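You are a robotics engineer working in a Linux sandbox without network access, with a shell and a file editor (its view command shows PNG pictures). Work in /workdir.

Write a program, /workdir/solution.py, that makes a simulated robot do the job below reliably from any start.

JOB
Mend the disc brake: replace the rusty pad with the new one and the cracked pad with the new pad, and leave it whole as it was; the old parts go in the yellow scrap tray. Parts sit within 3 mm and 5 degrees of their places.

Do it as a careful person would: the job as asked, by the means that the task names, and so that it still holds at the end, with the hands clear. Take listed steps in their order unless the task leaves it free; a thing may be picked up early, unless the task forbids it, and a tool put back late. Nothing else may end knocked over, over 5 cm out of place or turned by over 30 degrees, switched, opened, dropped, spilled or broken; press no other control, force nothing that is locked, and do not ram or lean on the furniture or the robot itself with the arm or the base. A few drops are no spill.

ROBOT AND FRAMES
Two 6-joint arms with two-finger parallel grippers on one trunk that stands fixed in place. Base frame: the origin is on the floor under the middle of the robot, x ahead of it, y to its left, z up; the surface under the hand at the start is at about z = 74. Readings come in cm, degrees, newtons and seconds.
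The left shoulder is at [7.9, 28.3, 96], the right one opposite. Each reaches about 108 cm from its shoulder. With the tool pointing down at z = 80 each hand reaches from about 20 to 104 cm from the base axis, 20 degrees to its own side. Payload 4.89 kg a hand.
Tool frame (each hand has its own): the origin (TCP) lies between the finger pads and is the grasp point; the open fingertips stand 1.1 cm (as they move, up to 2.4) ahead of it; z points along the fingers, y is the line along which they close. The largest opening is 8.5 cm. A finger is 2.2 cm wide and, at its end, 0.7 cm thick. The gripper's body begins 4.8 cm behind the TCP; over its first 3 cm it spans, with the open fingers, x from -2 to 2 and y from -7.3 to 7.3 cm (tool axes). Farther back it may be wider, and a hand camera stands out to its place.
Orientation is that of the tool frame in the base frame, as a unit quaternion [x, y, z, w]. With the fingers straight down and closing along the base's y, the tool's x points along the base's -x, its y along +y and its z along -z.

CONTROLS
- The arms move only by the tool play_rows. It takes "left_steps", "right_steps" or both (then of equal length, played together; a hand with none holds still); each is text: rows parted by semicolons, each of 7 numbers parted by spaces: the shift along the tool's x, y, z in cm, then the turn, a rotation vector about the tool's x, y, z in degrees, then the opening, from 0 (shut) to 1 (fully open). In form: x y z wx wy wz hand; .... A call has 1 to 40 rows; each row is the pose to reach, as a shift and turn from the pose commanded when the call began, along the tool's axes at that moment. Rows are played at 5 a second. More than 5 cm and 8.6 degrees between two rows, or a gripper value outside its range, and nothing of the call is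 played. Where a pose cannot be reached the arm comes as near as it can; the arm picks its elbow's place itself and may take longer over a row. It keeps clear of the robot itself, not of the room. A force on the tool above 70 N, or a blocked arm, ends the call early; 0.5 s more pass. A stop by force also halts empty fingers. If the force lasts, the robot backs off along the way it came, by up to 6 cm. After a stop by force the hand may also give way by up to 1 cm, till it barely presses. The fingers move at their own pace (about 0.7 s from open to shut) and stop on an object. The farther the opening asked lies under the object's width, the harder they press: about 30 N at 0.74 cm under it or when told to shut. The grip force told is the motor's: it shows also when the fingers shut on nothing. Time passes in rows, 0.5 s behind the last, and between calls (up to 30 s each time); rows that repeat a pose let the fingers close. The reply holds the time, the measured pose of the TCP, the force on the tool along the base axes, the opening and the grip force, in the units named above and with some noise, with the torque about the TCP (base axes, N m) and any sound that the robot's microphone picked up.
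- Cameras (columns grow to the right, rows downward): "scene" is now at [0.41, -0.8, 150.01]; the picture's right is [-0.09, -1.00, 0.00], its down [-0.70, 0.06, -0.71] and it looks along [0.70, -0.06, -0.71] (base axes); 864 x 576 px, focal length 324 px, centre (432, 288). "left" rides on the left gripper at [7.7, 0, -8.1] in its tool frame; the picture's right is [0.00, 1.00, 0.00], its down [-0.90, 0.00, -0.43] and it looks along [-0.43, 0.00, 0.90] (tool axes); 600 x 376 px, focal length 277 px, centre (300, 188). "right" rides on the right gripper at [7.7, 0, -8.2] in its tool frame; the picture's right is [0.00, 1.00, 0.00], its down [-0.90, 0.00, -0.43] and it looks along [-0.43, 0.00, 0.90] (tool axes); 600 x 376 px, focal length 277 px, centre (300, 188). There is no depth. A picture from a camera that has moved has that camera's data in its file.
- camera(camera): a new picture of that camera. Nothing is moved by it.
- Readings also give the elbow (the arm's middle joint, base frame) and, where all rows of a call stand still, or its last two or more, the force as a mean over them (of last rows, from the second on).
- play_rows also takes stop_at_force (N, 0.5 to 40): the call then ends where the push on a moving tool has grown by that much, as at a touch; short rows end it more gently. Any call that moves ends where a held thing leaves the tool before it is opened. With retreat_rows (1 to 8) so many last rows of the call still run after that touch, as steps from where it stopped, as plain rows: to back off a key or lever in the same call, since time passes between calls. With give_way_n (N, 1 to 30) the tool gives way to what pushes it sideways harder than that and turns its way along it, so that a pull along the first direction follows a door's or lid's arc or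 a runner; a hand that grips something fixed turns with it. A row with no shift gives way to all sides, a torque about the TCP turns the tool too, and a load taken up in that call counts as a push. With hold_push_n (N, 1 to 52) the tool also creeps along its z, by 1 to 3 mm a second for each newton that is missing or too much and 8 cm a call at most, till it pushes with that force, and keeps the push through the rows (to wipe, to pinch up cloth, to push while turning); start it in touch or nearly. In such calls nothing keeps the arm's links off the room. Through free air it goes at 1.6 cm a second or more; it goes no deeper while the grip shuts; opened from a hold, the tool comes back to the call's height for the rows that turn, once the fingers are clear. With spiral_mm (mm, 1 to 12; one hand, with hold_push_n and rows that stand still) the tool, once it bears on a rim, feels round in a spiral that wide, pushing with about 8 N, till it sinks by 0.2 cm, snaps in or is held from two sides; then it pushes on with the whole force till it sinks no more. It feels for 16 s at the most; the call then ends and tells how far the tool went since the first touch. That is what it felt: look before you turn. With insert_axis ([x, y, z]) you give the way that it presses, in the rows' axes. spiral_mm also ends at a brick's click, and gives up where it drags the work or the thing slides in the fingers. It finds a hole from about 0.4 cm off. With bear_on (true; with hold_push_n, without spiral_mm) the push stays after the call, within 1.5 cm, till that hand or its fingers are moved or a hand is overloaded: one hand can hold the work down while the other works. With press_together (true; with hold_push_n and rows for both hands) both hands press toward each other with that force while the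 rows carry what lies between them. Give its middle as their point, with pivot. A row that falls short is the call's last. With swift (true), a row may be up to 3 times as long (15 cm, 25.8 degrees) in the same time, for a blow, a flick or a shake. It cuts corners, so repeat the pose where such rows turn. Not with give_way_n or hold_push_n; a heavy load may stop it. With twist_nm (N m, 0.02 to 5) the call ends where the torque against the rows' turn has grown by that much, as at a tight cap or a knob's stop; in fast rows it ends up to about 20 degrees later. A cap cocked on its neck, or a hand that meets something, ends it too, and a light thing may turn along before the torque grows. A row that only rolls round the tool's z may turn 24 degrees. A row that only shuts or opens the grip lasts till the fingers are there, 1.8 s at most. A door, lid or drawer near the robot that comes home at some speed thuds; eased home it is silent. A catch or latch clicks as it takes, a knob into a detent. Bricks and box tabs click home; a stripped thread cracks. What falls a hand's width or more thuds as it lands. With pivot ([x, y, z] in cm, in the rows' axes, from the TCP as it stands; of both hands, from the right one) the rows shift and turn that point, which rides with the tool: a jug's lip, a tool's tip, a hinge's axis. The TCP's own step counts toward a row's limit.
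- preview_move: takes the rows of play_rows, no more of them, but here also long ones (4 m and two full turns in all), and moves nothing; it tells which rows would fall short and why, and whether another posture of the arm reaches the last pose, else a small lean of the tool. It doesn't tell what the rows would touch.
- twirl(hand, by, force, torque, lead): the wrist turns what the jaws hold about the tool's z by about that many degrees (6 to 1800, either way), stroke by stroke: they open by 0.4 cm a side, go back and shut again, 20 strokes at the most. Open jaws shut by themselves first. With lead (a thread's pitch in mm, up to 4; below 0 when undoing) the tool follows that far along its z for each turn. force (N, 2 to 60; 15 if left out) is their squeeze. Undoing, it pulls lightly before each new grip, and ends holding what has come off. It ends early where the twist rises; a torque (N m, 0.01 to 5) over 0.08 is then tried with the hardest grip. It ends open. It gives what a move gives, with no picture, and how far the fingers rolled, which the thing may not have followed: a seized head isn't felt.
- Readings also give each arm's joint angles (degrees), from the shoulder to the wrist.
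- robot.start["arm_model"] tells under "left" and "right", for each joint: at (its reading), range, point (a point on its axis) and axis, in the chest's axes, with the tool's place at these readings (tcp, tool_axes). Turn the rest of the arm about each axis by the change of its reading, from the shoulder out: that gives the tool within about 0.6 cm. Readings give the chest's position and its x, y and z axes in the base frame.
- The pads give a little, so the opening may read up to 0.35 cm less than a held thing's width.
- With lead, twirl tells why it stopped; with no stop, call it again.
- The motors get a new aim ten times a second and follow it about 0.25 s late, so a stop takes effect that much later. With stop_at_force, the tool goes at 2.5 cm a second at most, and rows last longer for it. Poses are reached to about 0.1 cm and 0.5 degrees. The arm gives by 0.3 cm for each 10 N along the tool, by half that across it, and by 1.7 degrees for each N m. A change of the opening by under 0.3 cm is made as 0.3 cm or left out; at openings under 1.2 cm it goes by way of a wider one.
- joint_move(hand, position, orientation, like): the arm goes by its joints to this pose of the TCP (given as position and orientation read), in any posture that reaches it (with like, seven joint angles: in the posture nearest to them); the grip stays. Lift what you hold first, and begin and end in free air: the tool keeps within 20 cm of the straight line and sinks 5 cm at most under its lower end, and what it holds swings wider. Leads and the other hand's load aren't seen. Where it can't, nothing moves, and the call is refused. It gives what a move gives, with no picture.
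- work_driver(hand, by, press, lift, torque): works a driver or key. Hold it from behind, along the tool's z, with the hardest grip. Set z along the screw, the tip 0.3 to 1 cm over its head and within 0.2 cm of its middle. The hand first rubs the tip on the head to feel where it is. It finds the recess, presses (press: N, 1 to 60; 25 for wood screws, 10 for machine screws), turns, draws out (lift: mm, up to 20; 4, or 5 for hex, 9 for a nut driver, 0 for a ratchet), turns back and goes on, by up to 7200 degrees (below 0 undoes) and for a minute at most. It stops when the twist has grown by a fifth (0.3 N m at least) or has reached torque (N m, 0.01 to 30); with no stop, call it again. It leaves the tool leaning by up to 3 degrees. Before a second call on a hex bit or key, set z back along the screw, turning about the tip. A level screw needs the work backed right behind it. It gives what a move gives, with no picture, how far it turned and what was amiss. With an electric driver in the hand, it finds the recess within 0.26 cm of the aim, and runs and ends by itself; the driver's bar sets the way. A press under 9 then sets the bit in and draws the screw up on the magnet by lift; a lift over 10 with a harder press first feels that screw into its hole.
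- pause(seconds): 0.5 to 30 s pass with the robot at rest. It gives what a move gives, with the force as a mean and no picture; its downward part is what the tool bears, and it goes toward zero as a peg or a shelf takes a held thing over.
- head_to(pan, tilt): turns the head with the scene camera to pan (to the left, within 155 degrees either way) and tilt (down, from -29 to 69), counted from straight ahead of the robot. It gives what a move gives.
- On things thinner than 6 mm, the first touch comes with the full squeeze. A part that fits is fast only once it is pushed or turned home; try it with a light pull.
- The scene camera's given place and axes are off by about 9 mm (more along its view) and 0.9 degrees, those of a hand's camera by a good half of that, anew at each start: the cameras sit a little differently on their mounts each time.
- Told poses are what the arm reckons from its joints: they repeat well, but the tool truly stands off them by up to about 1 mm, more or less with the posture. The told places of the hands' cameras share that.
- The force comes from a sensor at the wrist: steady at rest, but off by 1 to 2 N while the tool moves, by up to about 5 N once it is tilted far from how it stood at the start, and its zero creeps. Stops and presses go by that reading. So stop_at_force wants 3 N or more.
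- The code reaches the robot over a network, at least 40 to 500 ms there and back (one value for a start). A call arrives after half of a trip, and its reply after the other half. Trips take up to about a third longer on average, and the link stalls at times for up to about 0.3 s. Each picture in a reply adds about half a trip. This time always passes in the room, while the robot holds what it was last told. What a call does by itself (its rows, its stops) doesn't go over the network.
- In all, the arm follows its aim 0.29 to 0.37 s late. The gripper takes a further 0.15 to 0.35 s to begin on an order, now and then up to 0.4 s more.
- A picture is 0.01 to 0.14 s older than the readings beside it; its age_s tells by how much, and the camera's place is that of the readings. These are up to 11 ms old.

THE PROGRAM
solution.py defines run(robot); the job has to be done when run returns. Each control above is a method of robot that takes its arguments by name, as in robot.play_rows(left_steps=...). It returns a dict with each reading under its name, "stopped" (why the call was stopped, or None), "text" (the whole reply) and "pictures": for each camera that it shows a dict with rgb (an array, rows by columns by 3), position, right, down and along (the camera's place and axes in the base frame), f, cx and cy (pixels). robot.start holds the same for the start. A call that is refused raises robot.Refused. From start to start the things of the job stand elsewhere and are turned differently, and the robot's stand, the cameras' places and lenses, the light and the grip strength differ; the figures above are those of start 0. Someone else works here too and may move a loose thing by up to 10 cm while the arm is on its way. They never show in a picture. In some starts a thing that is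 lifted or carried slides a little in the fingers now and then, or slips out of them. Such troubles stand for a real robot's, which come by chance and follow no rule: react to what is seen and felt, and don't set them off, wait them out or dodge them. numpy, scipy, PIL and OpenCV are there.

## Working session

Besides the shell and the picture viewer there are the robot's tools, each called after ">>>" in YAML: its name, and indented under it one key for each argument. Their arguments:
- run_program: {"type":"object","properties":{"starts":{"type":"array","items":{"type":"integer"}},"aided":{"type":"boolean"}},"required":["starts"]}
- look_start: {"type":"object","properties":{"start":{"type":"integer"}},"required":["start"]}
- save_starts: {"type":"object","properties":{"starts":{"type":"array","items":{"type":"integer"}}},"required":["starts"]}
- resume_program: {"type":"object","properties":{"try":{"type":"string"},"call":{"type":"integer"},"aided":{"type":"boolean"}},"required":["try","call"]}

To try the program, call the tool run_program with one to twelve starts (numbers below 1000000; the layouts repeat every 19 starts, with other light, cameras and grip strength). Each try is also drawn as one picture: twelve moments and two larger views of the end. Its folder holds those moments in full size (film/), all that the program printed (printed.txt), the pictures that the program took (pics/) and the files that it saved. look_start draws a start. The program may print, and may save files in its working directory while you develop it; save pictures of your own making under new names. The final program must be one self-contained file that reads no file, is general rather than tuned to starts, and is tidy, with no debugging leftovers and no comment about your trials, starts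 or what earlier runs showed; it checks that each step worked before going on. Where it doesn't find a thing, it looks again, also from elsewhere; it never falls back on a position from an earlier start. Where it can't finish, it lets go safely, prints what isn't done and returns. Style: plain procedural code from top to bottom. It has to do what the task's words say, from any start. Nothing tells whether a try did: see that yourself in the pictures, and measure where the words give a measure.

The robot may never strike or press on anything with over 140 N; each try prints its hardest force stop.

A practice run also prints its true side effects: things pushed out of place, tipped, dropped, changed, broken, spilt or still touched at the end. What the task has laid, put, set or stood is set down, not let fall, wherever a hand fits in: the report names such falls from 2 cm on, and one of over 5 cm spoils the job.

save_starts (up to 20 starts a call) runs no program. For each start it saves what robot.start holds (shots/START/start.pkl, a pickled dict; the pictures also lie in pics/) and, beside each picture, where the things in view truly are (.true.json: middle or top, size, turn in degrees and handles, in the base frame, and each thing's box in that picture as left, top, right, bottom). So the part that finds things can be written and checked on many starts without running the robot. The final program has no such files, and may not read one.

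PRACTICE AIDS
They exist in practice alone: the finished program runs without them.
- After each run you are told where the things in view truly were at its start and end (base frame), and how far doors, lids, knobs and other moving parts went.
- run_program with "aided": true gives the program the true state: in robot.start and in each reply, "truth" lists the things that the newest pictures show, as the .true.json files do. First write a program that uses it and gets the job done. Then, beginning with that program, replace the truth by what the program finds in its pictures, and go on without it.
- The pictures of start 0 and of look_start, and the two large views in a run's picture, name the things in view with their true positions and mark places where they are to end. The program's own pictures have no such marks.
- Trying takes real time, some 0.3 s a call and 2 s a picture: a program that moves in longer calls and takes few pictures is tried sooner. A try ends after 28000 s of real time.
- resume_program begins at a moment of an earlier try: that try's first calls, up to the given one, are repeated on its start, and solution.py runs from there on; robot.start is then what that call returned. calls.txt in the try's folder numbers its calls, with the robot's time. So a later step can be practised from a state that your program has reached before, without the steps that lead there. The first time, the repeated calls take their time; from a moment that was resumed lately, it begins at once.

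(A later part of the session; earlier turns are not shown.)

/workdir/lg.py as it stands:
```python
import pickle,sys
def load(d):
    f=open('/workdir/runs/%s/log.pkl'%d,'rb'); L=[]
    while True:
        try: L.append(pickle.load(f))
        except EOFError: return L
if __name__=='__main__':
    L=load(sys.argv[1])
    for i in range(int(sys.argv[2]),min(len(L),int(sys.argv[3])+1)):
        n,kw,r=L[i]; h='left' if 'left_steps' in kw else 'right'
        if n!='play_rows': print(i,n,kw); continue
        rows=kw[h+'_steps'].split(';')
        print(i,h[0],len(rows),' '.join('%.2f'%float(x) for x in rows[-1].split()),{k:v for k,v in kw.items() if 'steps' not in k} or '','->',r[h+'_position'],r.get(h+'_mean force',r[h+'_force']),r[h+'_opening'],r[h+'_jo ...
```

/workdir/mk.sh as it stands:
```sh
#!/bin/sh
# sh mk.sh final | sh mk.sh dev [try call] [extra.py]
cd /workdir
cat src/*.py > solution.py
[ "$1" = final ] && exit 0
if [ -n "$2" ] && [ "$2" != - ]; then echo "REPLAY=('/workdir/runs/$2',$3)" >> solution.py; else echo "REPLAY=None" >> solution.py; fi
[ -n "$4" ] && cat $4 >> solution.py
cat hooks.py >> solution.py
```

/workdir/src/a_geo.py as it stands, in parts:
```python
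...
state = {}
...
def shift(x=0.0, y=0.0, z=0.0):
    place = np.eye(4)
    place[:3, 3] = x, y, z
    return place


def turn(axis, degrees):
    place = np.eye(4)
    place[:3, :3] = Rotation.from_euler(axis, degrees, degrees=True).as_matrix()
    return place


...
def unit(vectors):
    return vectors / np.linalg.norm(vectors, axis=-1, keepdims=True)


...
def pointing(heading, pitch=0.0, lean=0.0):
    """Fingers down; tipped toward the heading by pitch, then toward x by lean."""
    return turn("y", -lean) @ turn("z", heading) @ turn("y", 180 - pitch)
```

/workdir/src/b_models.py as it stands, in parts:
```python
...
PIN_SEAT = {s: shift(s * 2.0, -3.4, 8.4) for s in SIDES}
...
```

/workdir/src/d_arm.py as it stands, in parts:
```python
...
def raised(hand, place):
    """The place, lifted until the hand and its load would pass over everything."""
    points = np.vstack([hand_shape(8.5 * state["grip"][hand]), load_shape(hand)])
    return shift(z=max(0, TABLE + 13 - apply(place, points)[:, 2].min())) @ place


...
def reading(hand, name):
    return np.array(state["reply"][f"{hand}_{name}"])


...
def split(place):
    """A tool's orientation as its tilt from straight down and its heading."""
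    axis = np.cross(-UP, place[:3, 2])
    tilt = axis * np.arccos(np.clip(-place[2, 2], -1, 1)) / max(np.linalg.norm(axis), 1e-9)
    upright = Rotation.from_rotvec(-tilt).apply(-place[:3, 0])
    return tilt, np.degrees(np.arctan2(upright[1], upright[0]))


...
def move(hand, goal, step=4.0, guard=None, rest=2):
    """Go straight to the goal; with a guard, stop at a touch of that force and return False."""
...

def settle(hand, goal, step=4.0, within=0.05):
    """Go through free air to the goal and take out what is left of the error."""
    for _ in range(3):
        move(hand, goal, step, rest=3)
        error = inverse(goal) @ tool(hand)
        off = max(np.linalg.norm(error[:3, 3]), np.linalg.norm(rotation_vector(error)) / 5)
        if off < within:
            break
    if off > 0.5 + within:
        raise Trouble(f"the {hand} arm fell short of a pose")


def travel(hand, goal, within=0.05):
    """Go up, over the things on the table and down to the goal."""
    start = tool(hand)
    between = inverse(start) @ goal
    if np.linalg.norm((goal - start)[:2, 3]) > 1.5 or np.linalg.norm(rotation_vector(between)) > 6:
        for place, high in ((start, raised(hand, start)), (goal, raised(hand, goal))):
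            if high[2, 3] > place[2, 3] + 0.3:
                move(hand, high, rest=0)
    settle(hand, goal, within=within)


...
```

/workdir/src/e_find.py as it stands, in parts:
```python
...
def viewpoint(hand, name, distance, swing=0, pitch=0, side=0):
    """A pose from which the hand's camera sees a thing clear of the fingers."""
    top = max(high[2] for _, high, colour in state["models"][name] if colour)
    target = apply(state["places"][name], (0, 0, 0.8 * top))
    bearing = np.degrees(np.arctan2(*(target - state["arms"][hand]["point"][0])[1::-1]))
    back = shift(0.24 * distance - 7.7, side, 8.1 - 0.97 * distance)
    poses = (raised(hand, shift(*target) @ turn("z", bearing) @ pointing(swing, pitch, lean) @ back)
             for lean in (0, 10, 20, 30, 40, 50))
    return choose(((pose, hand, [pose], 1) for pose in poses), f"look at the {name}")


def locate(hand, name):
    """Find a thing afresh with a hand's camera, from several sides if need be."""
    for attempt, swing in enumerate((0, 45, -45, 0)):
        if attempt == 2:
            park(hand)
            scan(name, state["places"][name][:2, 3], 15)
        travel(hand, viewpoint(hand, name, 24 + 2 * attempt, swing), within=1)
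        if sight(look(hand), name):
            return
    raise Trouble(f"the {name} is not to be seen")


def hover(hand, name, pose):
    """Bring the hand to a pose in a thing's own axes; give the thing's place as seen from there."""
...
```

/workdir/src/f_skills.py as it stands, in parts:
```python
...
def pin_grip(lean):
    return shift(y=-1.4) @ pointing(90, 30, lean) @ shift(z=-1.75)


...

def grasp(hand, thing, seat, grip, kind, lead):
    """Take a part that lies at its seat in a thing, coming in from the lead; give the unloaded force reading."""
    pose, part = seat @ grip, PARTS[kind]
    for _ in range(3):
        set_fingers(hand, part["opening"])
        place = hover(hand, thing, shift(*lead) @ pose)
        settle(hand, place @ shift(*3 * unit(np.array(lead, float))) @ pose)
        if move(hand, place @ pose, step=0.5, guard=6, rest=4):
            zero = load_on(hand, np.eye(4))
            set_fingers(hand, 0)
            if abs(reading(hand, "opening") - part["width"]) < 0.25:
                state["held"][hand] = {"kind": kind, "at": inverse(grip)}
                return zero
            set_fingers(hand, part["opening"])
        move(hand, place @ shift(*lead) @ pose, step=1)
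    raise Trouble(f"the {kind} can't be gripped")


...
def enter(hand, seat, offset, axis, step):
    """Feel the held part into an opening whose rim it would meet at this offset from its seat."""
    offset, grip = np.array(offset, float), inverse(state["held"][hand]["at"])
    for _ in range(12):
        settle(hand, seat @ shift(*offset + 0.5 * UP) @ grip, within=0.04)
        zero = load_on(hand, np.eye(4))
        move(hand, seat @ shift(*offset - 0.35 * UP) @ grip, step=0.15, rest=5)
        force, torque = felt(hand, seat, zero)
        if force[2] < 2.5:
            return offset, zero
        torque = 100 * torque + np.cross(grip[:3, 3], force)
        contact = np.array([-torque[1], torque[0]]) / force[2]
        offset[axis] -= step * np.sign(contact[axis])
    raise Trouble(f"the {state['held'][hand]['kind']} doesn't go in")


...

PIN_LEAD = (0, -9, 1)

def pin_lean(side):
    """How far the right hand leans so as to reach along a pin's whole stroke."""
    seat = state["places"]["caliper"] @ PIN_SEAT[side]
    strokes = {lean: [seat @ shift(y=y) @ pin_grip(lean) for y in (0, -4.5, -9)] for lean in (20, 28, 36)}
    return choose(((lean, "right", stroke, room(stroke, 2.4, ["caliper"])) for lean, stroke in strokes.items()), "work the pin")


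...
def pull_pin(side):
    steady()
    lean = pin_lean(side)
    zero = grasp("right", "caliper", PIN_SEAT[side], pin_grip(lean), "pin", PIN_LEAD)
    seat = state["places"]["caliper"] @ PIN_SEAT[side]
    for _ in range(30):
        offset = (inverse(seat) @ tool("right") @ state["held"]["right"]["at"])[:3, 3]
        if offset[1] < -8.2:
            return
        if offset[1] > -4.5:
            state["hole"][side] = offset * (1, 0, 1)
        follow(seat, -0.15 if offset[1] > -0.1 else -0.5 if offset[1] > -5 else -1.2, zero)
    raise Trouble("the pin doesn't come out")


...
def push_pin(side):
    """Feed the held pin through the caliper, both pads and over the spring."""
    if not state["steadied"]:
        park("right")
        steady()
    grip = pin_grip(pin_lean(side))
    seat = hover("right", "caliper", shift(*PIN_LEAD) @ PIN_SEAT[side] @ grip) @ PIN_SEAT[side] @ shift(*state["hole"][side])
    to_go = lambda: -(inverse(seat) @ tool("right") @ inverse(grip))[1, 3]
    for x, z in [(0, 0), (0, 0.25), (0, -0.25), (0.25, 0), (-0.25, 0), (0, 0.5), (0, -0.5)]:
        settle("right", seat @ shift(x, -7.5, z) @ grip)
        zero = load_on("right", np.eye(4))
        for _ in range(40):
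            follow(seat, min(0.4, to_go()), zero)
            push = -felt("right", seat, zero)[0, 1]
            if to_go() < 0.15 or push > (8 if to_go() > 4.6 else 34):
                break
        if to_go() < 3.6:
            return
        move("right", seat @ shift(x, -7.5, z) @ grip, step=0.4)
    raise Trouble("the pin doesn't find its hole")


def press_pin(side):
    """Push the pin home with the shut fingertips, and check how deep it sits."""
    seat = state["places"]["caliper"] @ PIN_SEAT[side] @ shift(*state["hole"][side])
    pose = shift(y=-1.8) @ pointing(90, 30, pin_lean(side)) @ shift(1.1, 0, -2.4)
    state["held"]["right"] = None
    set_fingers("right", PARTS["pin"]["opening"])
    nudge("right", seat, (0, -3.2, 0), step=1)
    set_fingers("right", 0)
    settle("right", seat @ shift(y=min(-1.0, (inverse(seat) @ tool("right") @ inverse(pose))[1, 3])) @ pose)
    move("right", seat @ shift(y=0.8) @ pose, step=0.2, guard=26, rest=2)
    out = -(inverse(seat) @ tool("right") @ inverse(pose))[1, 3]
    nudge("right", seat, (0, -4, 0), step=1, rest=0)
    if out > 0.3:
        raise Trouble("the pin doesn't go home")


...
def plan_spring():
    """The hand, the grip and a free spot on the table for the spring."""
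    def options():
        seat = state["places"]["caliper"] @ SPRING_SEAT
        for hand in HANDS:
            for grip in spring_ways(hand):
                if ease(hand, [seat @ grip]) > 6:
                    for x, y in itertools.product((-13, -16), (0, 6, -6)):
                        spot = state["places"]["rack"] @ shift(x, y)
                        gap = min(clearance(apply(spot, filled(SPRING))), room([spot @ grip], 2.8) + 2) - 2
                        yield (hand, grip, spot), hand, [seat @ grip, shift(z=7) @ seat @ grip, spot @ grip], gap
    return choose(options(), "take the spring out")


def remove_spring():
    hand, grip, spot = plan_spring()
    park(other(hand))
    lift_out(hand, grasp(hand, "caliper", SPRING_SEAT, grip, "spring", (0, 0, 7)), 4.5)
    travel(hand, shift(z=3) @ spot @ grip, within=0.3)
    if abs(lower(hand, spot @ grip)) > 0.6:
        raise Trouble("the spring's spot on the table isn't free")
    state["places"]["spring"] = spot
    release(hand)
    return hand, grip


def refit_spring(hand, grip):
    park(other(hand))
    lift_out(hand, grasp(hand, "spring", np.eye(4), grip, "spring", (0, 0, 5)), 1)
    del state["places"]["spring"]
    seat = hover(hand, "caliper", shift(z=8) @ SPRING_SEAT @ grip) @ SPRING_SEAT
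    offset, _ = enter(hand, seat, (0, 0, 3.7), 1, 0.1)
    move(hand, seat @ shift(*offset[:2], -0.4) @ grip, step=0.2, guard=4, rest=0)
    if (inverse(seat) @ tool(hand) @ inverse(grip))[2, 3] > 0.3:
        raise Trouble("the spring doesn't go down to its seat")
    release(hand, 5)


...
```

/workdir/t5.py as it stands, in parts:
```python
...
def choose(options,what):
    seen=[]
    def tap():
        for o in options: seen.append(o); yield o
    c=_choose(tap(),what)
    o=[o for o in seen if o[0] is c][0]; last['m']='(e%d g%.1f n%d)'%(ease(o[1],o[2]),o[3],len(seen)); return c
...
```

View /workdir/v/a.png

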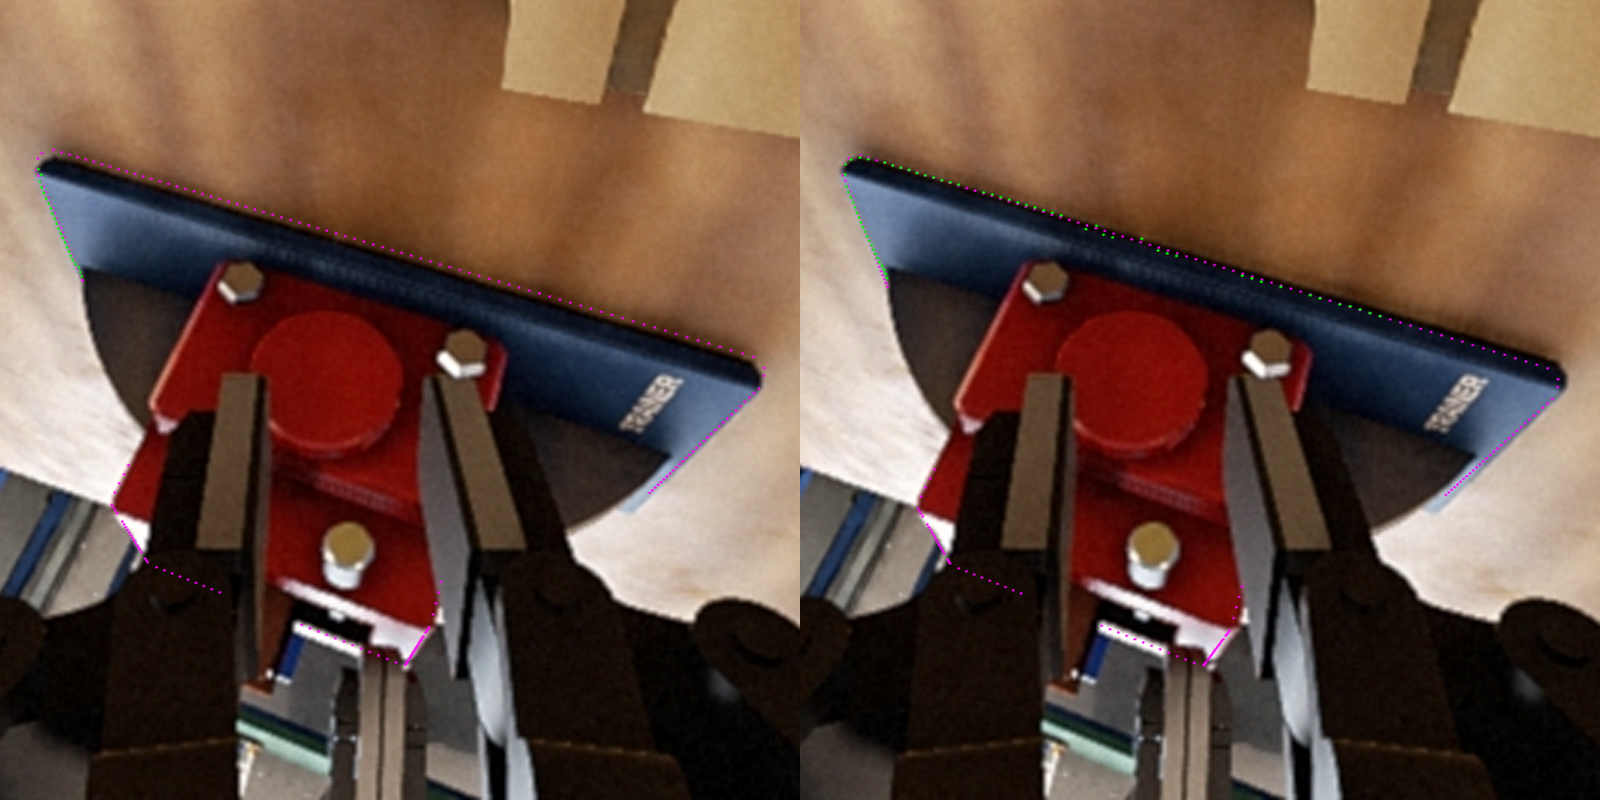

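View /workdir/v/b.png

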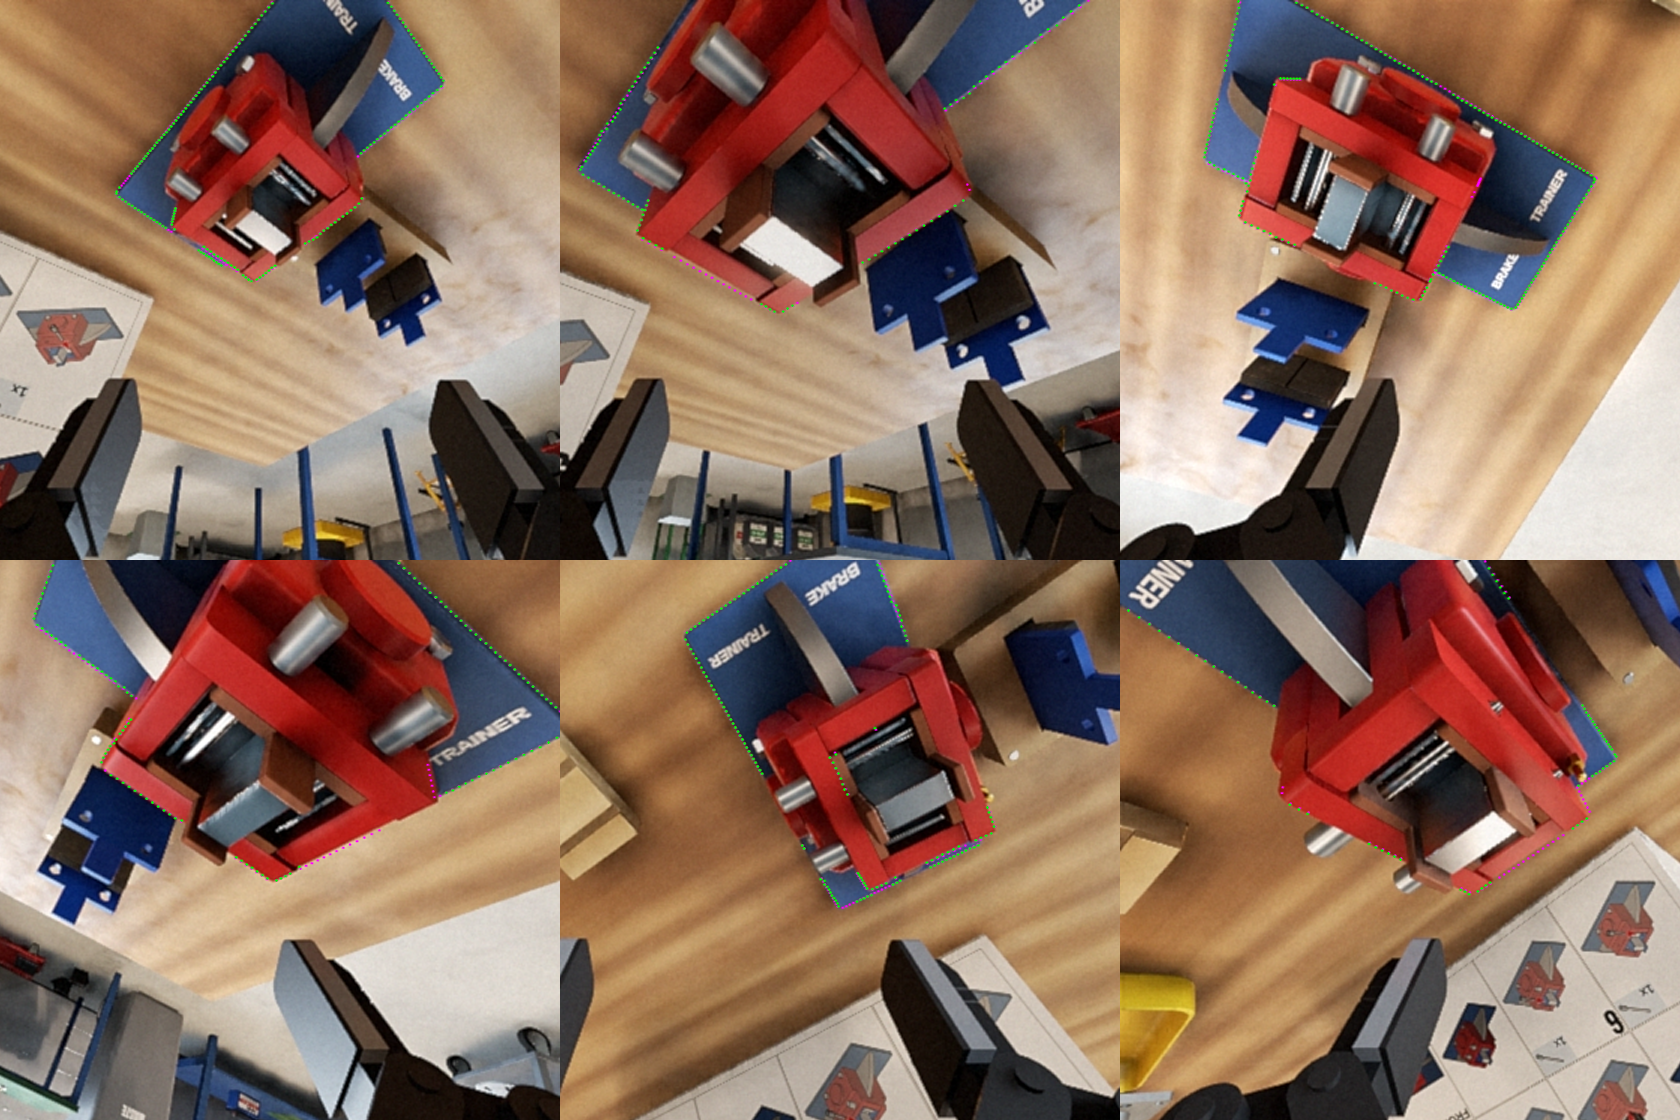

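```bash
cd /workdir && python - <<'EOF'
p='src/e_find.py'; s=open(p).read()
a=s.index('    back = shift(0.24'); b=s.index('def locate')
s=s[:a]+'''
    def options():
        for lean, extra in itertools.product((0, 10, 20, 30, 40, 50), range(0, 20, 2)):
            back = shift(0.24 * (distance + extra) - 7.7, side, 8.1 - 0.97 * (distance + extra))
            pose = shift(*target) @ turn("z", bearing) @ pointing(swing, pitch, lean) @ back
            if raised(hand, pose)[2, 3] == pose[2, 3]:
                yield pose, hand, [pose], 1
    return choose(options(), f"look at the {name}")


'''+s[b:]
open(p,'w').write(s)
p='src/f_skills.py'; s=open(p).read()
s=s.replace('''def grasp(hand, thing, seat, grip, kind, lead):
    """Take a part that lies at its seat in a thing, coming in from the lead; give the unloaded force reading."""''','''def grasp(hand, thing, seat, grip, kind, lookout=(0, 0, 7), lead=(0, 0, 3)):
    """Take a part from its seat in a thing, by way of a lookout and a lead; give the unloaded force reading."""''')
s=s.replace('''        place = hover(hand, thing, shift(*lead) @ pose)
        settle(hand, place @ shift(*3 * unit(np.array(lead, float))) @ pose)
''','''        place = hover(hand, thing, shift(*lookout) @ pose)
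        settle(hand, place @ shift(*lead) @ pose)
''')
s=s.replace('PIN_LEAD = (0, -9, 1)','PIN_LOOKOUT = (0, -5, 14)')
s=s.replace('"pin", PIN_LEAD)','"pin", PIN_LOOKOUT, (0, -3, 0))')
s=s.replace('shift(*PIN_LEAD) @ PIN_SEAT[side] @ grip) @ PIN_SEAT[side] @ shift(*state["hole"][side])\n','shift(*PIN_LOOKOUT) @ PIN_SEAT[side] @ grip) @ PIN_SEAT[side] @ shift(*state["hole"][side])\n    move("right", seat @ shift(0, -8.5, 3) @ grip, rest=0)\n')
s=s.replace(', (0, 0, 7))',')').replace('"spring", (0, 0, 5))','"spring")')
s=s.replace('''[seat @ shift(y=y) @ pin_grip(lean) for y in (0, -4.5, -9)]''','''[seat @ shift(*at) @ pin_grip(lean) for at in ((0, 0, 0), (0, -9, 0), PIN_LOOKOUT)]''')
open(p,'w').write(s)
EOF
grep -n "grasp(" src/f_skills.py | cut -c1-170; python t5.py | cut -c1-60 | tr '\n' ' '; sh mk.sh dev
```

```text
24:def grasp(hand, thing, seat, grip, kind, lookout=(0, 0, 7), lead=(0, 0, 3)):
140:    zero = grasp("right", "caliper", PIN_SEAT[side], pin_grip(lean), "pin", PIN_LOOKOUT, (0, -3, 0))
169:    lift_out("right", grasp("right", "block", seat, grip, "pin", (0, 0, 9)), 1.5)
235:    lift_out(hand, grasp(hand, "caliper", SPRING_SEAT, grip, "spring"), 4.5)
246:    lift_out(hand, grasp(hand, "spring", np.eye(4), grip, "spring"), 1)
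282:    lift_out(hand, grasp(hand, "caliper", PAD_SEAT[side], grip, "pad"), 7.5)
307:    lift_out(hand, grasp(hand, "rack", IN_RACK[slot], grip, "pad"), 3)
0 v6 v6 pin20(e68 g5.6 n1) gr1(e62 g1.0 n1) spr l-90/0(e61 g 1 v6 v6 pin20(e34 g3.8 n1) gr1(e62 g0.7 n1) spr l-90/0(e46 g 2 v6 v6 pin20(e67 g4.7 n1) gr1(e62 g1.0 n1) spr l-90/0(e47 g 3 v6 v6 pin20(e57 g5.8 n1) gr1(e57 g1.0 n1) spr l-90/0(e39 g 4 v6 v6 pin20(e59 g6.0 n1) gr1(e61 g0.2 n6) spr l-90/0(e35 g 5 v6 v6 pin20(e48 g7.2 n1) gr-1(e54 g0.8 n4) spr l-90/8(e37  6 v6 v6 pin20(e67 g4.7 n1) gr1(e62 g1.0 n1) spr l-90/0(e43 g 7 v6 v6 pin20(e54 g4.9 n1) gr1(e64 g0.8 n1) spr l-90/0(e44 g 8 v6 v6 pin20(e77 g4.7 n1) gr1(e57 g1.0 n1) spr r+90/0(e43 g 9 v6 v6 pin20(e63 g4.7 n1) gr1(e64 g1.0 n1) spr l-90/0(e41 g 10 v6 v6 pin20(e67 g5.3 n1) gr1(e62 g1.0 n1) spr l-90/0(e59  11 v6 v6 pin20(e48 g6.2 n1) gr1(e60 g1.0 n1) spr l-90/0(e30  12 v6 v6 pin20(e61 g7.2 n1) gr1(e57 g1.0 n1) spr l-90/8(e28  13 v6 v6 pin20(e64 g5.9 n1) gr1(e64 g0.9 n1) spr l-90/0(e60  14 v6 v6 pin20(e64 g4.7 n1) gr1(e60 g1.0 n1) spr l-90/0(e45  15 v6 v6 pin20(e47 g7.2 n1) gr1(e62 g0.9 n1) spr l-90/0(e29  16 v6 v6 pin20(e61 g4.7 n1) gr1(e64 g0.8 n1) spr l-90/0(e61  17 v6 v6 pin20(e60 g7.2 n1) gr1(e60 g1.0 n1) spr l-90/8(e31  18 v6 v6 pin20(e59 g7.2 n1) gr1(e60 g1.0 n1) spr l-90/0(e44  
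```

>>> run_program:
  starts: [0]
  aided: true

```text
start 0: the program ran to its end; ended at 933 s after 385 calls; force stops 0; side effects: none; picture: runs/020_start0/film.png
truly, at the start (base frame, cm): red brake caliper middle [79.2, 14.1, 78.6], turned 84.0 degrees; new pad middle [81.5, 30.4, 78.9], turned 90.0 degrees; new pad middle [81.5, 24.6, 78.9], turned -90.0 degrees; pad spring middle [79.2, 14.1, 83.4], turned -96.0 degrees; pad pin middle [77.2, 13.5, 82.4], turned -96.0 degrees; pad pin middle [81.1, 13.1, 82.4], turned -96.0 degrees; rusty pad middle [79.4, 15.4, 81.1], turned 84.0 degrees; cracked pad middle [79.1, 12.7, 81.1], turned -96.0 degrees; yellow scrap tray top [73.6, -23.2, 74.4], turned -83.0 degrees; yellow scrap tray middle [73.6, -23.2, 75.5], turned -83.0 degrees; dowel pin middle [69.0, -42.0, 75.9], turned -90.0 degrees; relief plunger middle [74.0, -42.0, 75.6], turned -90.0 degrees; dowel pin middle [69.0, -46.0, 75.9], turned -90.0 degrees; relief spring middle [74.0, -46.0, 75.8], turned -90.0 degrees; idler spindle middle [69.0, -50.5, 76.2], turned -90.0 degrees; drive gear middle [74.0, -50.5, 78.2], turned -90.0 degrees
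truly, at the end (base frame, cm): red brake caliper middle [79.6, 14.1, 78.6], turned 84.0 degrees; new pad middle [79.7, 15.5, 81.1], turned 84.0 degrees; new pad middle [79.5, 12.7, 81.1], turned -96.0 degrees; pad spring middle [79.6, 14.2, 83.4], turned -96.0 degrees; pad pin middle [77.5, 13.5, 82.4], turned -4.0 degrees; pad pin middle [81.5, 13.2, 82.4], turned -5.0 degrees; rusty pad middle [77.5, -23.1, 75.1], turned 98.0 degrees; cracked pad middle [69.9, -24.3, 75.1], turned -82.0 degrees; yellow scrap tray top [73.6, -23.2, 74.4], turned -83.0 degrees; idler spindle middle [69.0, -50.5, 76.2], turned -90.0 degrees; drive gear middle [74.0, -50.5, 78.2], turned -90.0 degrees
#385 end t=933 real 1178
```

```bash
cd /workdir && cp solution.py v/sol_020.py && awk 'NR>26' runs/020_start0/trace.txt | grep -v "refine" | cut -c1-125 | sed -E 's/ +/ /g' | awk '!/follow/ || NR%3==0' | head -150
```

```text
#39 sight right block True | 
#40 == pull_pin -1 t=100
#40 == steady t=100
#43 sight left caliper True | red brake caliper [79.2, 14.1, 78.6] 84.0 90
#47 move l [-4.26 0.56 11.7 ] o0.00 F[0.5 0.9 1.3] T [-0.08 0.12 -0.03] STOP
#51 sight right caliper True | red brake caliper [79.3, 14.1, 78.6] -49.0 90
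#55 move r [-2.54 -5.65 9.81] o2.40 F[0.7 0.5 0.7] T [-0.05 0.08 0. ] 
#56 grasp r [-1.99 -3.4 8.39] o1.20 F[1.6 0.5 1. ] grip 30
#57 follow r [-1.99 -3.4 8.38] o1.20 F[4.1 3.8 2.1]
#60 follow r [-2.02 -3.43 8.39] o1.20 F[ 4.8 16.3 0.7]
#63 follow r [-1.96 -4.54 8.43] o1.20 F[ 1.4 18.8 0.3]
#66 follow r [-1.98 -6.03 8.44] o1.20 F[ 2. 18.1 0.6]
#69 follow r [-1.87 -8.12 8.4 ] o1.20 F[-1. 1.5 0.7]
#72 follow r [ -1.83 -11.08 8.37] o1.20 F[0.3 1.4 0.4]
#73 == lay_pin -1 t=182
#77 sight right block True | 
#81 move r [ -8.11 -22.01 1.87] o1.20 F[0.6 1.9 2.1] T [-0.19 0.11 -0.01] STOP
#81 lower -0.03
#83 == pull_pin 1 t=203
#83 == steady t=203
#86 sight right caliper True | red brake caliper [79.3, 14.0, 78.6] -63.0 90
#90 move r [ 1.45 -5.71 9.85] o2.37 F[0.3 1.1 0.5] T [-0.17 0.06 -0.06] 
#91 grasp r [ 2.02 -3.35 8.45] o1.20 F[0.8 1.9 0.3] grip 30
#93 follow r [ 2.01 -3.36 8.45] o1.20 F[2.4 9.7 0.1]
#96 follow r [ 2.03 -4.07 8.46] o1.20 F[ 1.5 11.4 1.2]
#99 follow r [ 2. -5.58 8.44] o1.20 F[ 0.6 11.4 0.3]
#102 follow r [ 2.05 -7.44 8.46] o1.20 F[0. 2.1 0.4]
#105 follow r [ 2.12 -9.72 8.45] o1.20 F[0.5 1.4 0.5]
#107 == lay_pin 1 t=256
#111 sight right block True | 
#115 move r [ -4.17 -21.51 1.95] o1.20 F[0.7 1.3 1.9] T [-0.06 0.11 -0.03] STOP
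#115 lower 0.05
#122 == remove_spring t=296
#125 sight left caliper True | red brake caliper [79.4, 14.0, 78.6] -37.0 90
#129 move l [-0.03 -0.02 11.93] o2.79 F[ 0.1 -0.1 0.5] T [0.03 0. 0. ] 
#130 grasp l [-0.02 -0.01 7.86] o1.41 F[ 0.1 -0.1 0.5] grip 30
#132 move l [-0. -0. 12.32] o1.41 F[-0.2 -0.2 -0.5] T [ 0.02 -0.04 -0.01] 
#137 move l [-12.31 12.05 0.06] o1.41 F[-0.7 -0.5 0.8] T [ 0.06 -0.12 -0.01] STOP
#137 lower 0.06
#139 == scrap_pad 1 t=336
#144 sight right caliper True | red brake caliper [79.4, 14.0, 78.6] -47.0 90
#147 move r [ 0.01 0.98 12.15] o3.24 F[1. 0.7 0.4] T [-0.15 0.12 0.04] 
#148 grasp r [0.07 1.78 2.81] o1.80 F[0.8 0.7 0.4] grip 30
#150 move r [ 0.09 1.91 10.24] o1.80 F[ 1. 0.6 -2.7] T [-0.07 0.13 0. ] 
#153 sight right tray True | yellow scrap tray None -83.0 None; yellow scrap tray [73.6, -23.2, 75.5] -83.0 0
#157 move r [ 2.74 -41.24 0.59] o1.80 F[ 0.2 -0.1 -0.9] T [0.06 0.06 0. ] STOP
#157 lower 0.08
#158 move r [ 2.83 -41.2 0.65] o1.80 F[ 0.2 -0.1 -0.6] T [0.04 0.02 0.01] 
#159 move r [ 2.76 -41.17 0.72] o1.80 F[0.1 0.5 0.4] T [0.01 0.01 0. ] 
#160 move r [ 2.76 -41.1 0.73] o1.80 F[-0.1 1.1 1. ] T [0.15 0.02 0.01] 
#162 == fit_pad 1 t=398
#167 sight left rack True | new pad [81.5, 30.4, 78.9] 90.0 0; new pad [81.5, 24.6, 78.9] -90.0 0; cracked pad [79.2, 12.6,
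#169 move l [ 0.34 17.49 9.84] o3.21 F[0. 0.1 0.4] T [0.05 0.06 0.02] 
#170 grasp l [ 0.32 17.02 0.53] o1.80 F[-0.1 0.2 0.2] grip 30
#172 move l [ 0.35 16.98 3.57] o1.80 F[ 0.1 0.3 -2.2] T [-0.05 0.04 -0.01] 
#175 sight left caliper True | red brake caliper [79.4, 14.0, 78.6] 85.0 90
#179 move l [-0. 1.54 9.03] o1.80 F[-0.7 0.4 2.5] T [-0.02 0.03 -0.01] 
#183 move l [-0.05 1.48 9.03] o1.80 F[0.2 0.8 0.5] T [-0.03 0.02 0.01] 
#187 move l [-0.02 1.56 9.02] o1.80 F[-1. 0.8 2.5] T [-0.01 -0.02 0.03] 
#191 move l [-0.13 1.56 8.95] o1.80 F[ 0.3 0.5 -1.8] T [ 0. 0.08 -0.01] 
#191 enter [-0.07 -0.3 6.45]
#192 move l [-0.13 1.54 8.39] o1.80 F[ 0.2 0.2 -1.7] T [0.03 0.05 0. ] 
#193 move l [-0.09 1.89 8.43] o1.80 F[-2.1 -0.8 -2. ] T [-0.04 0.26 -0.01] 
#194 move l [-0.05 2.03 7.26] o1.80 F[-2.2 -0.4 -1. ] T [0.01 0.19 0. ] 
#195 move l [-0.05 1.96 6.34] o1.80 F[-0.2 1.2 -1.4] T [0.05 0.02 0.02] 
#196 move l [-0.05 1.94 4.76] o1.80 F[-0.1 0.7 -1.4] T [0.02 0.05 0.01] 
#197 move l [-0.2 1.9 2.76] o1.80 F[ 0.1 0.7 -1.8] T [0.07 0.03 0.02] STOP
#199 == scrap_pad -1 t=492
#202 sight right caliper True | red brake caliper [79.4, 14.0, 78.6] -81.0 90
#206 move r [ 0.09 -2.55 12.16] o3.24 F[0.7 0.4 0. ] T [-0.07 0.1 0.01] 
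#207 grasp r [ 0.07 -1.76 2.82] o1.80 F[0. 0.3 0.2] grip 30
#209 move r [ 0.01 -1.69 10.3 ] o1.80 F[ 0.3 0.9 -1.8] T [-0.2 0.02 -0.04] 
#212 sight right tray True | yellow scrap tray None -83.0 None; yellow scrap tray [73.6, -23.2, 75.5] -83.0 0
#216 move r [ -4.54 -43.86 0.91] o1.80 F[ 0.5 0.8 -0.9] T [-0.05 0.09 -0.02] STOP
#216 lower -0.06
#217 move r [ -4.48 -43.7 1.17] o1.80 F[ 0.1 0.3 -1.4] T [ 0.07 -0. 0.01] 
#218 move r [ -4.67 -43.59 1.35] o1.80 F[-0.6 0.5 -0.4] T [ 0.15 -0.05 0.03] 
#219 move r [ -4.58 -43.29 1.59] o1.80 F[-0.6 0.2 0. ] T [ 0.28 -0.03 0.05] 
#221 == fit_pad -1 t=552
#225 sight left rack True | new pad [79.5, 15.4, 81.1] 84.0 0; new pad [81.5, 24.6, 78.9] -90.0 0; cracked pad [69.9, -24.3
#227 move l [ 1.07 10.56 9.9 ] o3.24 F[-0.2 0.5 0.4] T [-0.06 -0.03 0.02] 
#228 grasp l [ 1.1 10.1 0.61] o1.80 F[-0.5 0.4 0.6] grip 30
#230 move l [ 1.09 10.06 3.57] o1.80 F[ 0.2 0.5 -2.2] T [-0.11 0.08 -0.02] 
#233 sight left caliper True | red brake caliper [79.4, 14.0, 78.6] -97.0 90
#237 move l [ 0.02 -1.59 9.11] o1.80 F[-0.7 0.8 2.8] T [-0.07 -0.06 0. ] 
#241 move l [-0.03 -1.52 9.09] o1.80 F[-0.7 0.2 2.3] T [-0.08 -0.04 0.02] 
#245 move l [-0.02 -1.56 9.08] o1.80 F[-1. 0.5 2.3] T [-0.11 -0.04 0.03] 
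#249 move l [-0.21 -1.5 9.08] o1.80 F[0.2 0.4 2.4] T [-0.03 -0.01 0.05] 
#253 move l [-0.1 -1.58 8.95] o1.80 F[-0.1 0.4 -1.6] T [-0.07 0.03 0.01] 
#253 enter [ 0.14 -0.3 6.45]
#254 move l [-0.1 -1.48 8.36] o1.80 F[ 0.1 -0.3 -2. ] T [0.07 0.05 0.01] 
#255 move l [-0.07 -1.85 8.43] o1.80 F[ 0. 1.7 -2.1] T [ 0.04 -0.05 -0.02] 
#256 move l [-0.18 -2.06 7.29] o1.80 F[-0.4 1.2 -0.1] T [-0.07 -0.03 -0.08] 
#257 move l [-0.19 -1.94 6.31] o1.80 F[ 0. -0.2 -1.4] T [-0.09 -0.01 0. ] 
#258 move l [-0.06 -1.86 4.78] o1.80 F[-0.5 -1.4 -1.4] T [-0.22 -0.04 -0.04] 
#259 move l [-0.06 -1.81 2.79] o1.80 F[-0. -0.1 3.6] T [-0.02 0.03 0.01] STOP
#261 == refit_spring left t=651
#265 sight left spring True | pad spring [68.6, 27.3, 75.6] -90.0 0
#267 move l [-12.25 12.04 4.07] o2.85 F[-0.3 0.4 0.5] T [-0.12 -0.01 0. ] 
#268 grasp l [-12.22 12.04 0. ] o1.41 F[-0.3 0.4 0.5] grip 29
#270 move l [-12.25 12.06 1.02] o1.41 F[ 0. -0.3 -0.4] T [ 0.06 0.02 -0.02] 
#273 sight left caliper True | red brake caliper [79.4, 14.0, 78.6] -97.0 90
#276 move l [-0.04 -0.06 11.13] o1.41 F[-0.2 0.1 0. ] T [-0.03 -0.03 -0.02] 
#276 enter [0. 0. 3.7]
#277 move l [0.07 0.03 7.8 ] o1.41 F[ 0.1 -0.2 0.8] T [0.01 0.05 0. ] STOP
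#280 == take_pin 1 t=698
#280 == steady t=698
#283 sight left caliper True | red brake caliper [79.4, 14.0, 78.6] -101.0 90
#287 move l [-4.21 0.57 11.71] o0.00 F[-0. 1.1 1.1] T [-0.11 0.07 -0.02] STOP
#292 sight right block True | 
#296 move r [ -4.38 -23.7 3.37] o2.43 F[0.6 1.3 0.5] T [-0.2 0.08 -0.03] 
#297 grasp r [ -4.1 -21.39 1.93] o1.20 F[0.7 1. 0.6] grip 30
#299 move r [ -4.12 -21.37 3.44] o1.20 F[ 0.3 1.1 -0.3] T [-0.18 0.02 -0.09] 
#299 == push_pin 1 t=747
#302 sight right caliper True | red brake caliper [79.4, 14.0, 78.6] -65.0 90
#307 follow r [ 2.06 -10.47 8.43] o1.20 F[ 0.4 1.3 -0.2]
#310 follow r [ 2.09 -9.3 8.49] o1.20 F[0.1 1.1 0.6]
#313 follow r [ 2.06 -8.09 8.47] o1.20 F[ 0.5 1.4 -0. ]
#316 follow r [ 2.06 -6.98 8.46] o1.20 F[ 0.2 -2.2 0.4]
#319 follow r [ 2.07 -6.13 8.48] o1.20 F[-0.6 -9.4 0.1]
#322 follow r [ 2.07 -4.9 8.46] o1.20 F[ 0.4 -9.3 0.1]
#325 follow r [ 2.05 -3.69 8.44] o1.20 F[ 0.7 -9.3 -1.4]
#326 == press_pin 1 t=800
#333 move r [ 1.6 -7.31 9.89] o0.00 F[ -0.9 -16.2 0.7] T [-0.41 0.07 -0.15] 
#334 == take_pin -1 t=819
#334 == steady t=819
#339 sight right block True | 
#343 move r [ -8.51 -24.32 3.32] o2.40 F[0.3 1.7 0.4] T [-0.22 0.04 -0.08] 
#344 grasp r [ -8.29 -22.03 1.89] o1.20 F[0.8 1.6 0.7] grip 30
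#346 move r [ -8.21 -22.02 3.38] o1.20 F[ 0.5 1.4 -0.3] T [-0.21 0.06 -0.06] 
#346 == push_pin -1 t=843
#349 sight right caliper True | red brake caliper [79.5, 14.0, 78.6] -57.0 90
#354 follow r [ -1.86 -10.48 8.36] o1.17 F[ 0.7 1.1 -0. ]
#357 follow r [-1.88 -9.26 8.39] o1.20 F[0.2 1.1 0.4]
#360 follow r [-1.92 -8.05 8.35] o1.20 F[0.6 1.5 0.1]
#363 follow r [-1.91 -7.05 8.38] o1.20 F[-0.2 -4.4 -0.4]
#366 follow r [-1.86 -6.59 8.38] o1.20 F[ -1. -23.2 0.8]
#369 follow r [-1.87 -5.07 8.37] o1.20 F[ 0.2 -15.3 0.7]
#372 follow r [-1.93 -3.95 8.38] o1.20 F[ 1.3 -15.8 -0.1]
#373 == press_pin -1 t=897
#379 move r [-2.34 -7.32 9.81] o0.00 F[ -2. -17.9 2.3] T [-0.43 0.1 -0.12] 
#385 end t=933 real 1178
```

View /workdir/runs/020_start0/film.png

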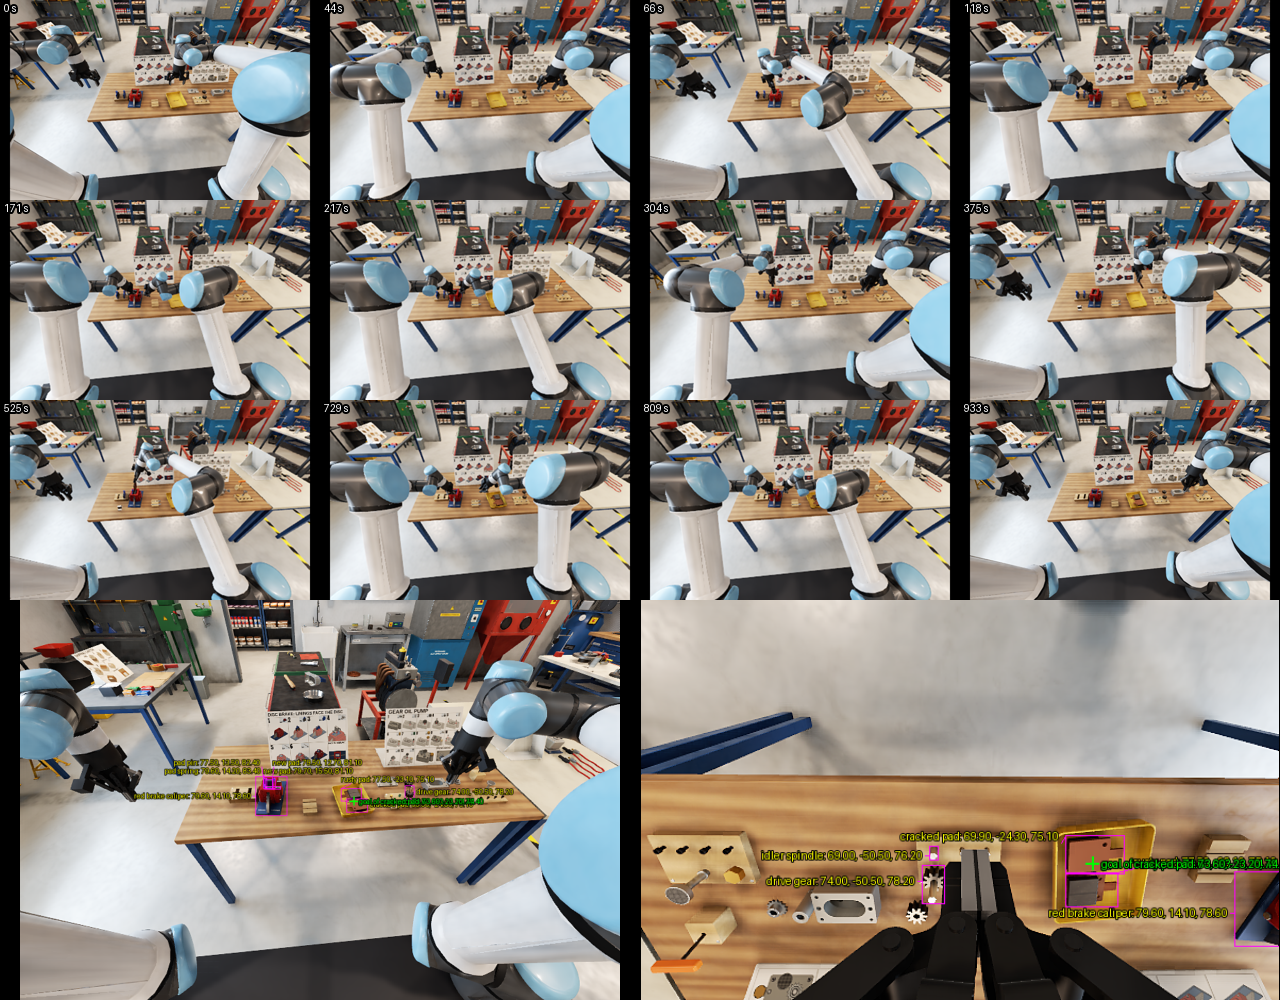

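```bash
cd /workdir && python - <<'EOF'
import lg, numpy as np
L=lg.load('020_start0'); t=0; cat={}; cam=0
for n,kw,r in L[1:]:
    if n=='camera': cam=1; continue
    h='left' if 'left_steps' in kw else 'right'
    rows=np.array([[float(x) for x in w.split()] for w in kw[h+'_steps'].split(';')]); d=np.linalg.norm(rows[-1,:3]); a=np.linalg.norm(rows[-1,3:6])
    k='guard' if 'stop_at_force' in kw else 'fingers' if d==0 else 'tiny' if d<.25 else 'small' if d<1.3 else 'mid' if d<12 and a<20 else 'long'
    k+='+cam'*cam; cam=0
    c=cat.setdefault(k,[0,0,0]); c[0]+=1; c[1]+=r['clock']-t; c[2]+=len(rows)*.2; t=r['clock']
for k,c in sorted(cat.items()): print(k,c[0],'%.0f s'%c[1],'rows %.0f s'%c[2])
EOF
python lg.py 020_start0 175 191 | cut -c1-130; grep -c . runs/020_start0/calls.txt; du -sh runs/020_start0; grep -A2 -E "^#(51|86|144|175|233|302|349) +refine" runs/020_start0/trace.txt | grep refine | awk 'NR%2'
```

```text
fingers 33 89 s rows 41 s
guard 46 159 s rows 129 s
long 33 159 s rows 130 s
long+cam 16 78 s rows 54 s
mid 43 83 s rows 46 s
mid+cam 23 60 s rows 26 s
small 83 192 s rows 121 s
tiny 69 113 s rows 54 s
175 camera {'camera': 'left'}
176 l 5 0.50 0.03 3.45 0.24 -0.10 1.02 0.00  -> [79.73, 15.8, 93.11] [0.25, 0.49, -1.97] 1.8   
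177 l 4 0.00 -0.05 0.06 -0.11 -0.11 -0.41 0.00  -> [79.62, 15.81, 93.04] [0.27, 0.41, -1.73] 1.8   
178 l 4 -0.01 0.06 -0.01 -0.09 0.31 0.16 0.00  -> [79.7, 15.79, 93.07] [0.12, 0.6, -2.03] 1.8   
179 l 14 0.22 -0.03 0.84 0.35 -0.20 0.02 0.00  -> [79.67, 15.77, 92.34] [-0.66, 0.47, 2.52] 1.8   
180 l 4 -0.16 -0.06 -0.70 0.03 -0.19 0.07 0.00  -> [79.61, 15.82, 92.92] [0.06, 0.34, -1.98] 1.8   
181 l 4 -0.05 0.00 -0.13 0.06 0.29 0.06 0.00  -> [79.59, 15.8, 93.08] [-0.01, 0.24, -2.07] 1.8   
182 l 4 0.01 0.02 0.02 -0.12 -0.27 -0.40 0.00  -> [79.59, 15.81, 93.03] [-0.14, 0.2, -2.05] 1.8   
183 l 14 0.21 0.02 0.80 -0.03 0.22 0.07 0.00  -> [79.62, 15.8, 92.33] [0.26, 0.73, 0.51] 1.8   
184 l 4 -0.19 0.06 -0.70 0.06 0.29 0.06 0.00  -> [79.7, 15.77, 92.92] [0.37, 0.38, -1.68] 1.8   
185 l 4 -0.01 -0.02 -0.14 0.02 -0.35 0.07 0.00  -> [79.74, 15.79, 93.08] [0.35, 0.38, -1.87] 1.8   
186 l 4 0.00 -0.06 0.03 0.13 0.21 0.05 0.00  -> [79.62, 15.75, 93.1] [0.13, 0.44, -1.99] 1.8   
187 l 14 0.28 0.06 0.85 -0.45 -0.33 0.21 0.00  -> [79.63, 15.85, 92.32] [-0.89, 0.95, 2.48] 1.8   
188 l 4 -0.24 -0.01 -0.70 0.14 0.12 -0.44 0.00  -> [79.6, 15.77, 92.83] [0.07, 0.22, -1.72] 1.8   
189 l 4 -0.03 0.01 -0.23 -0.27 0.15 0.11 0.00  -> [79.66, 15.84, 93.11] [-0.09, 0.28, -2.08] 1.8   
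190 l 4 -0.03 -0.05 0.06 0.28 0.04 0.03 0.00  -> [79.63, 15.76, 93.04] [-0.05, 0.35, -2.08] 1.8   
191 l 14 0.25 -0.03 0.80 0.28 0.04 0.03 0.00  -> [79.6, 15.83, 92.25] [0.39, 0.45, -1.77] 1.8   
385
52M	runs/020_start0
#51   refine [79.32 14.21 -5.77] 0.69
#86   refine [79.36 14.13 -5.78] 0.71
#144   refine [79.45 13.92 -5.76] 0.88
#175   refine [79.46 13.85 -6.45] 0.69
#233   refine [79.49 13.94 -6.36] 0.74
#302   refine [79.48 14.14 -5.84] 0.69
#349   refine [79.54 14.18 -5.84] 0.68
```

```bash
cd /workdir && python - <<'EOF'
p='src/d_arm.py'; s=open(p).read()
s=s.replace("def settle(hand, goal, step=4.0, within=0.05):","def settle(hand, goal, step=4.0, within=0.15):").replace("def travel(hand, goal, within=0.05):","def travel(hand, goal, within=0.3):")
open(p,'w').write(s)
p='src/f_skills.py'; s=open(p).read()
s=s.replace(", within=0.04)",", within=0.25)").replace(", within=0.3)",")").replace("for _ in range(12):","for _ in range(16):")
s=s.replace('move("right", seat @ shift(y=0.8) @ pose, step=0.2, guard=26, rest=2)','move("right", seat @ shift(y=1.4) @ pose, step=0.25, guard=26, rest=2)')
open(p,'w').write(s)
p='src/e_find.py'; s=open(p).read()
s=s.replace(", within=0.3)",")")
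open(p,'w').write(s)
EOF
sh mk.sh dev
```

```text
(no output)
```

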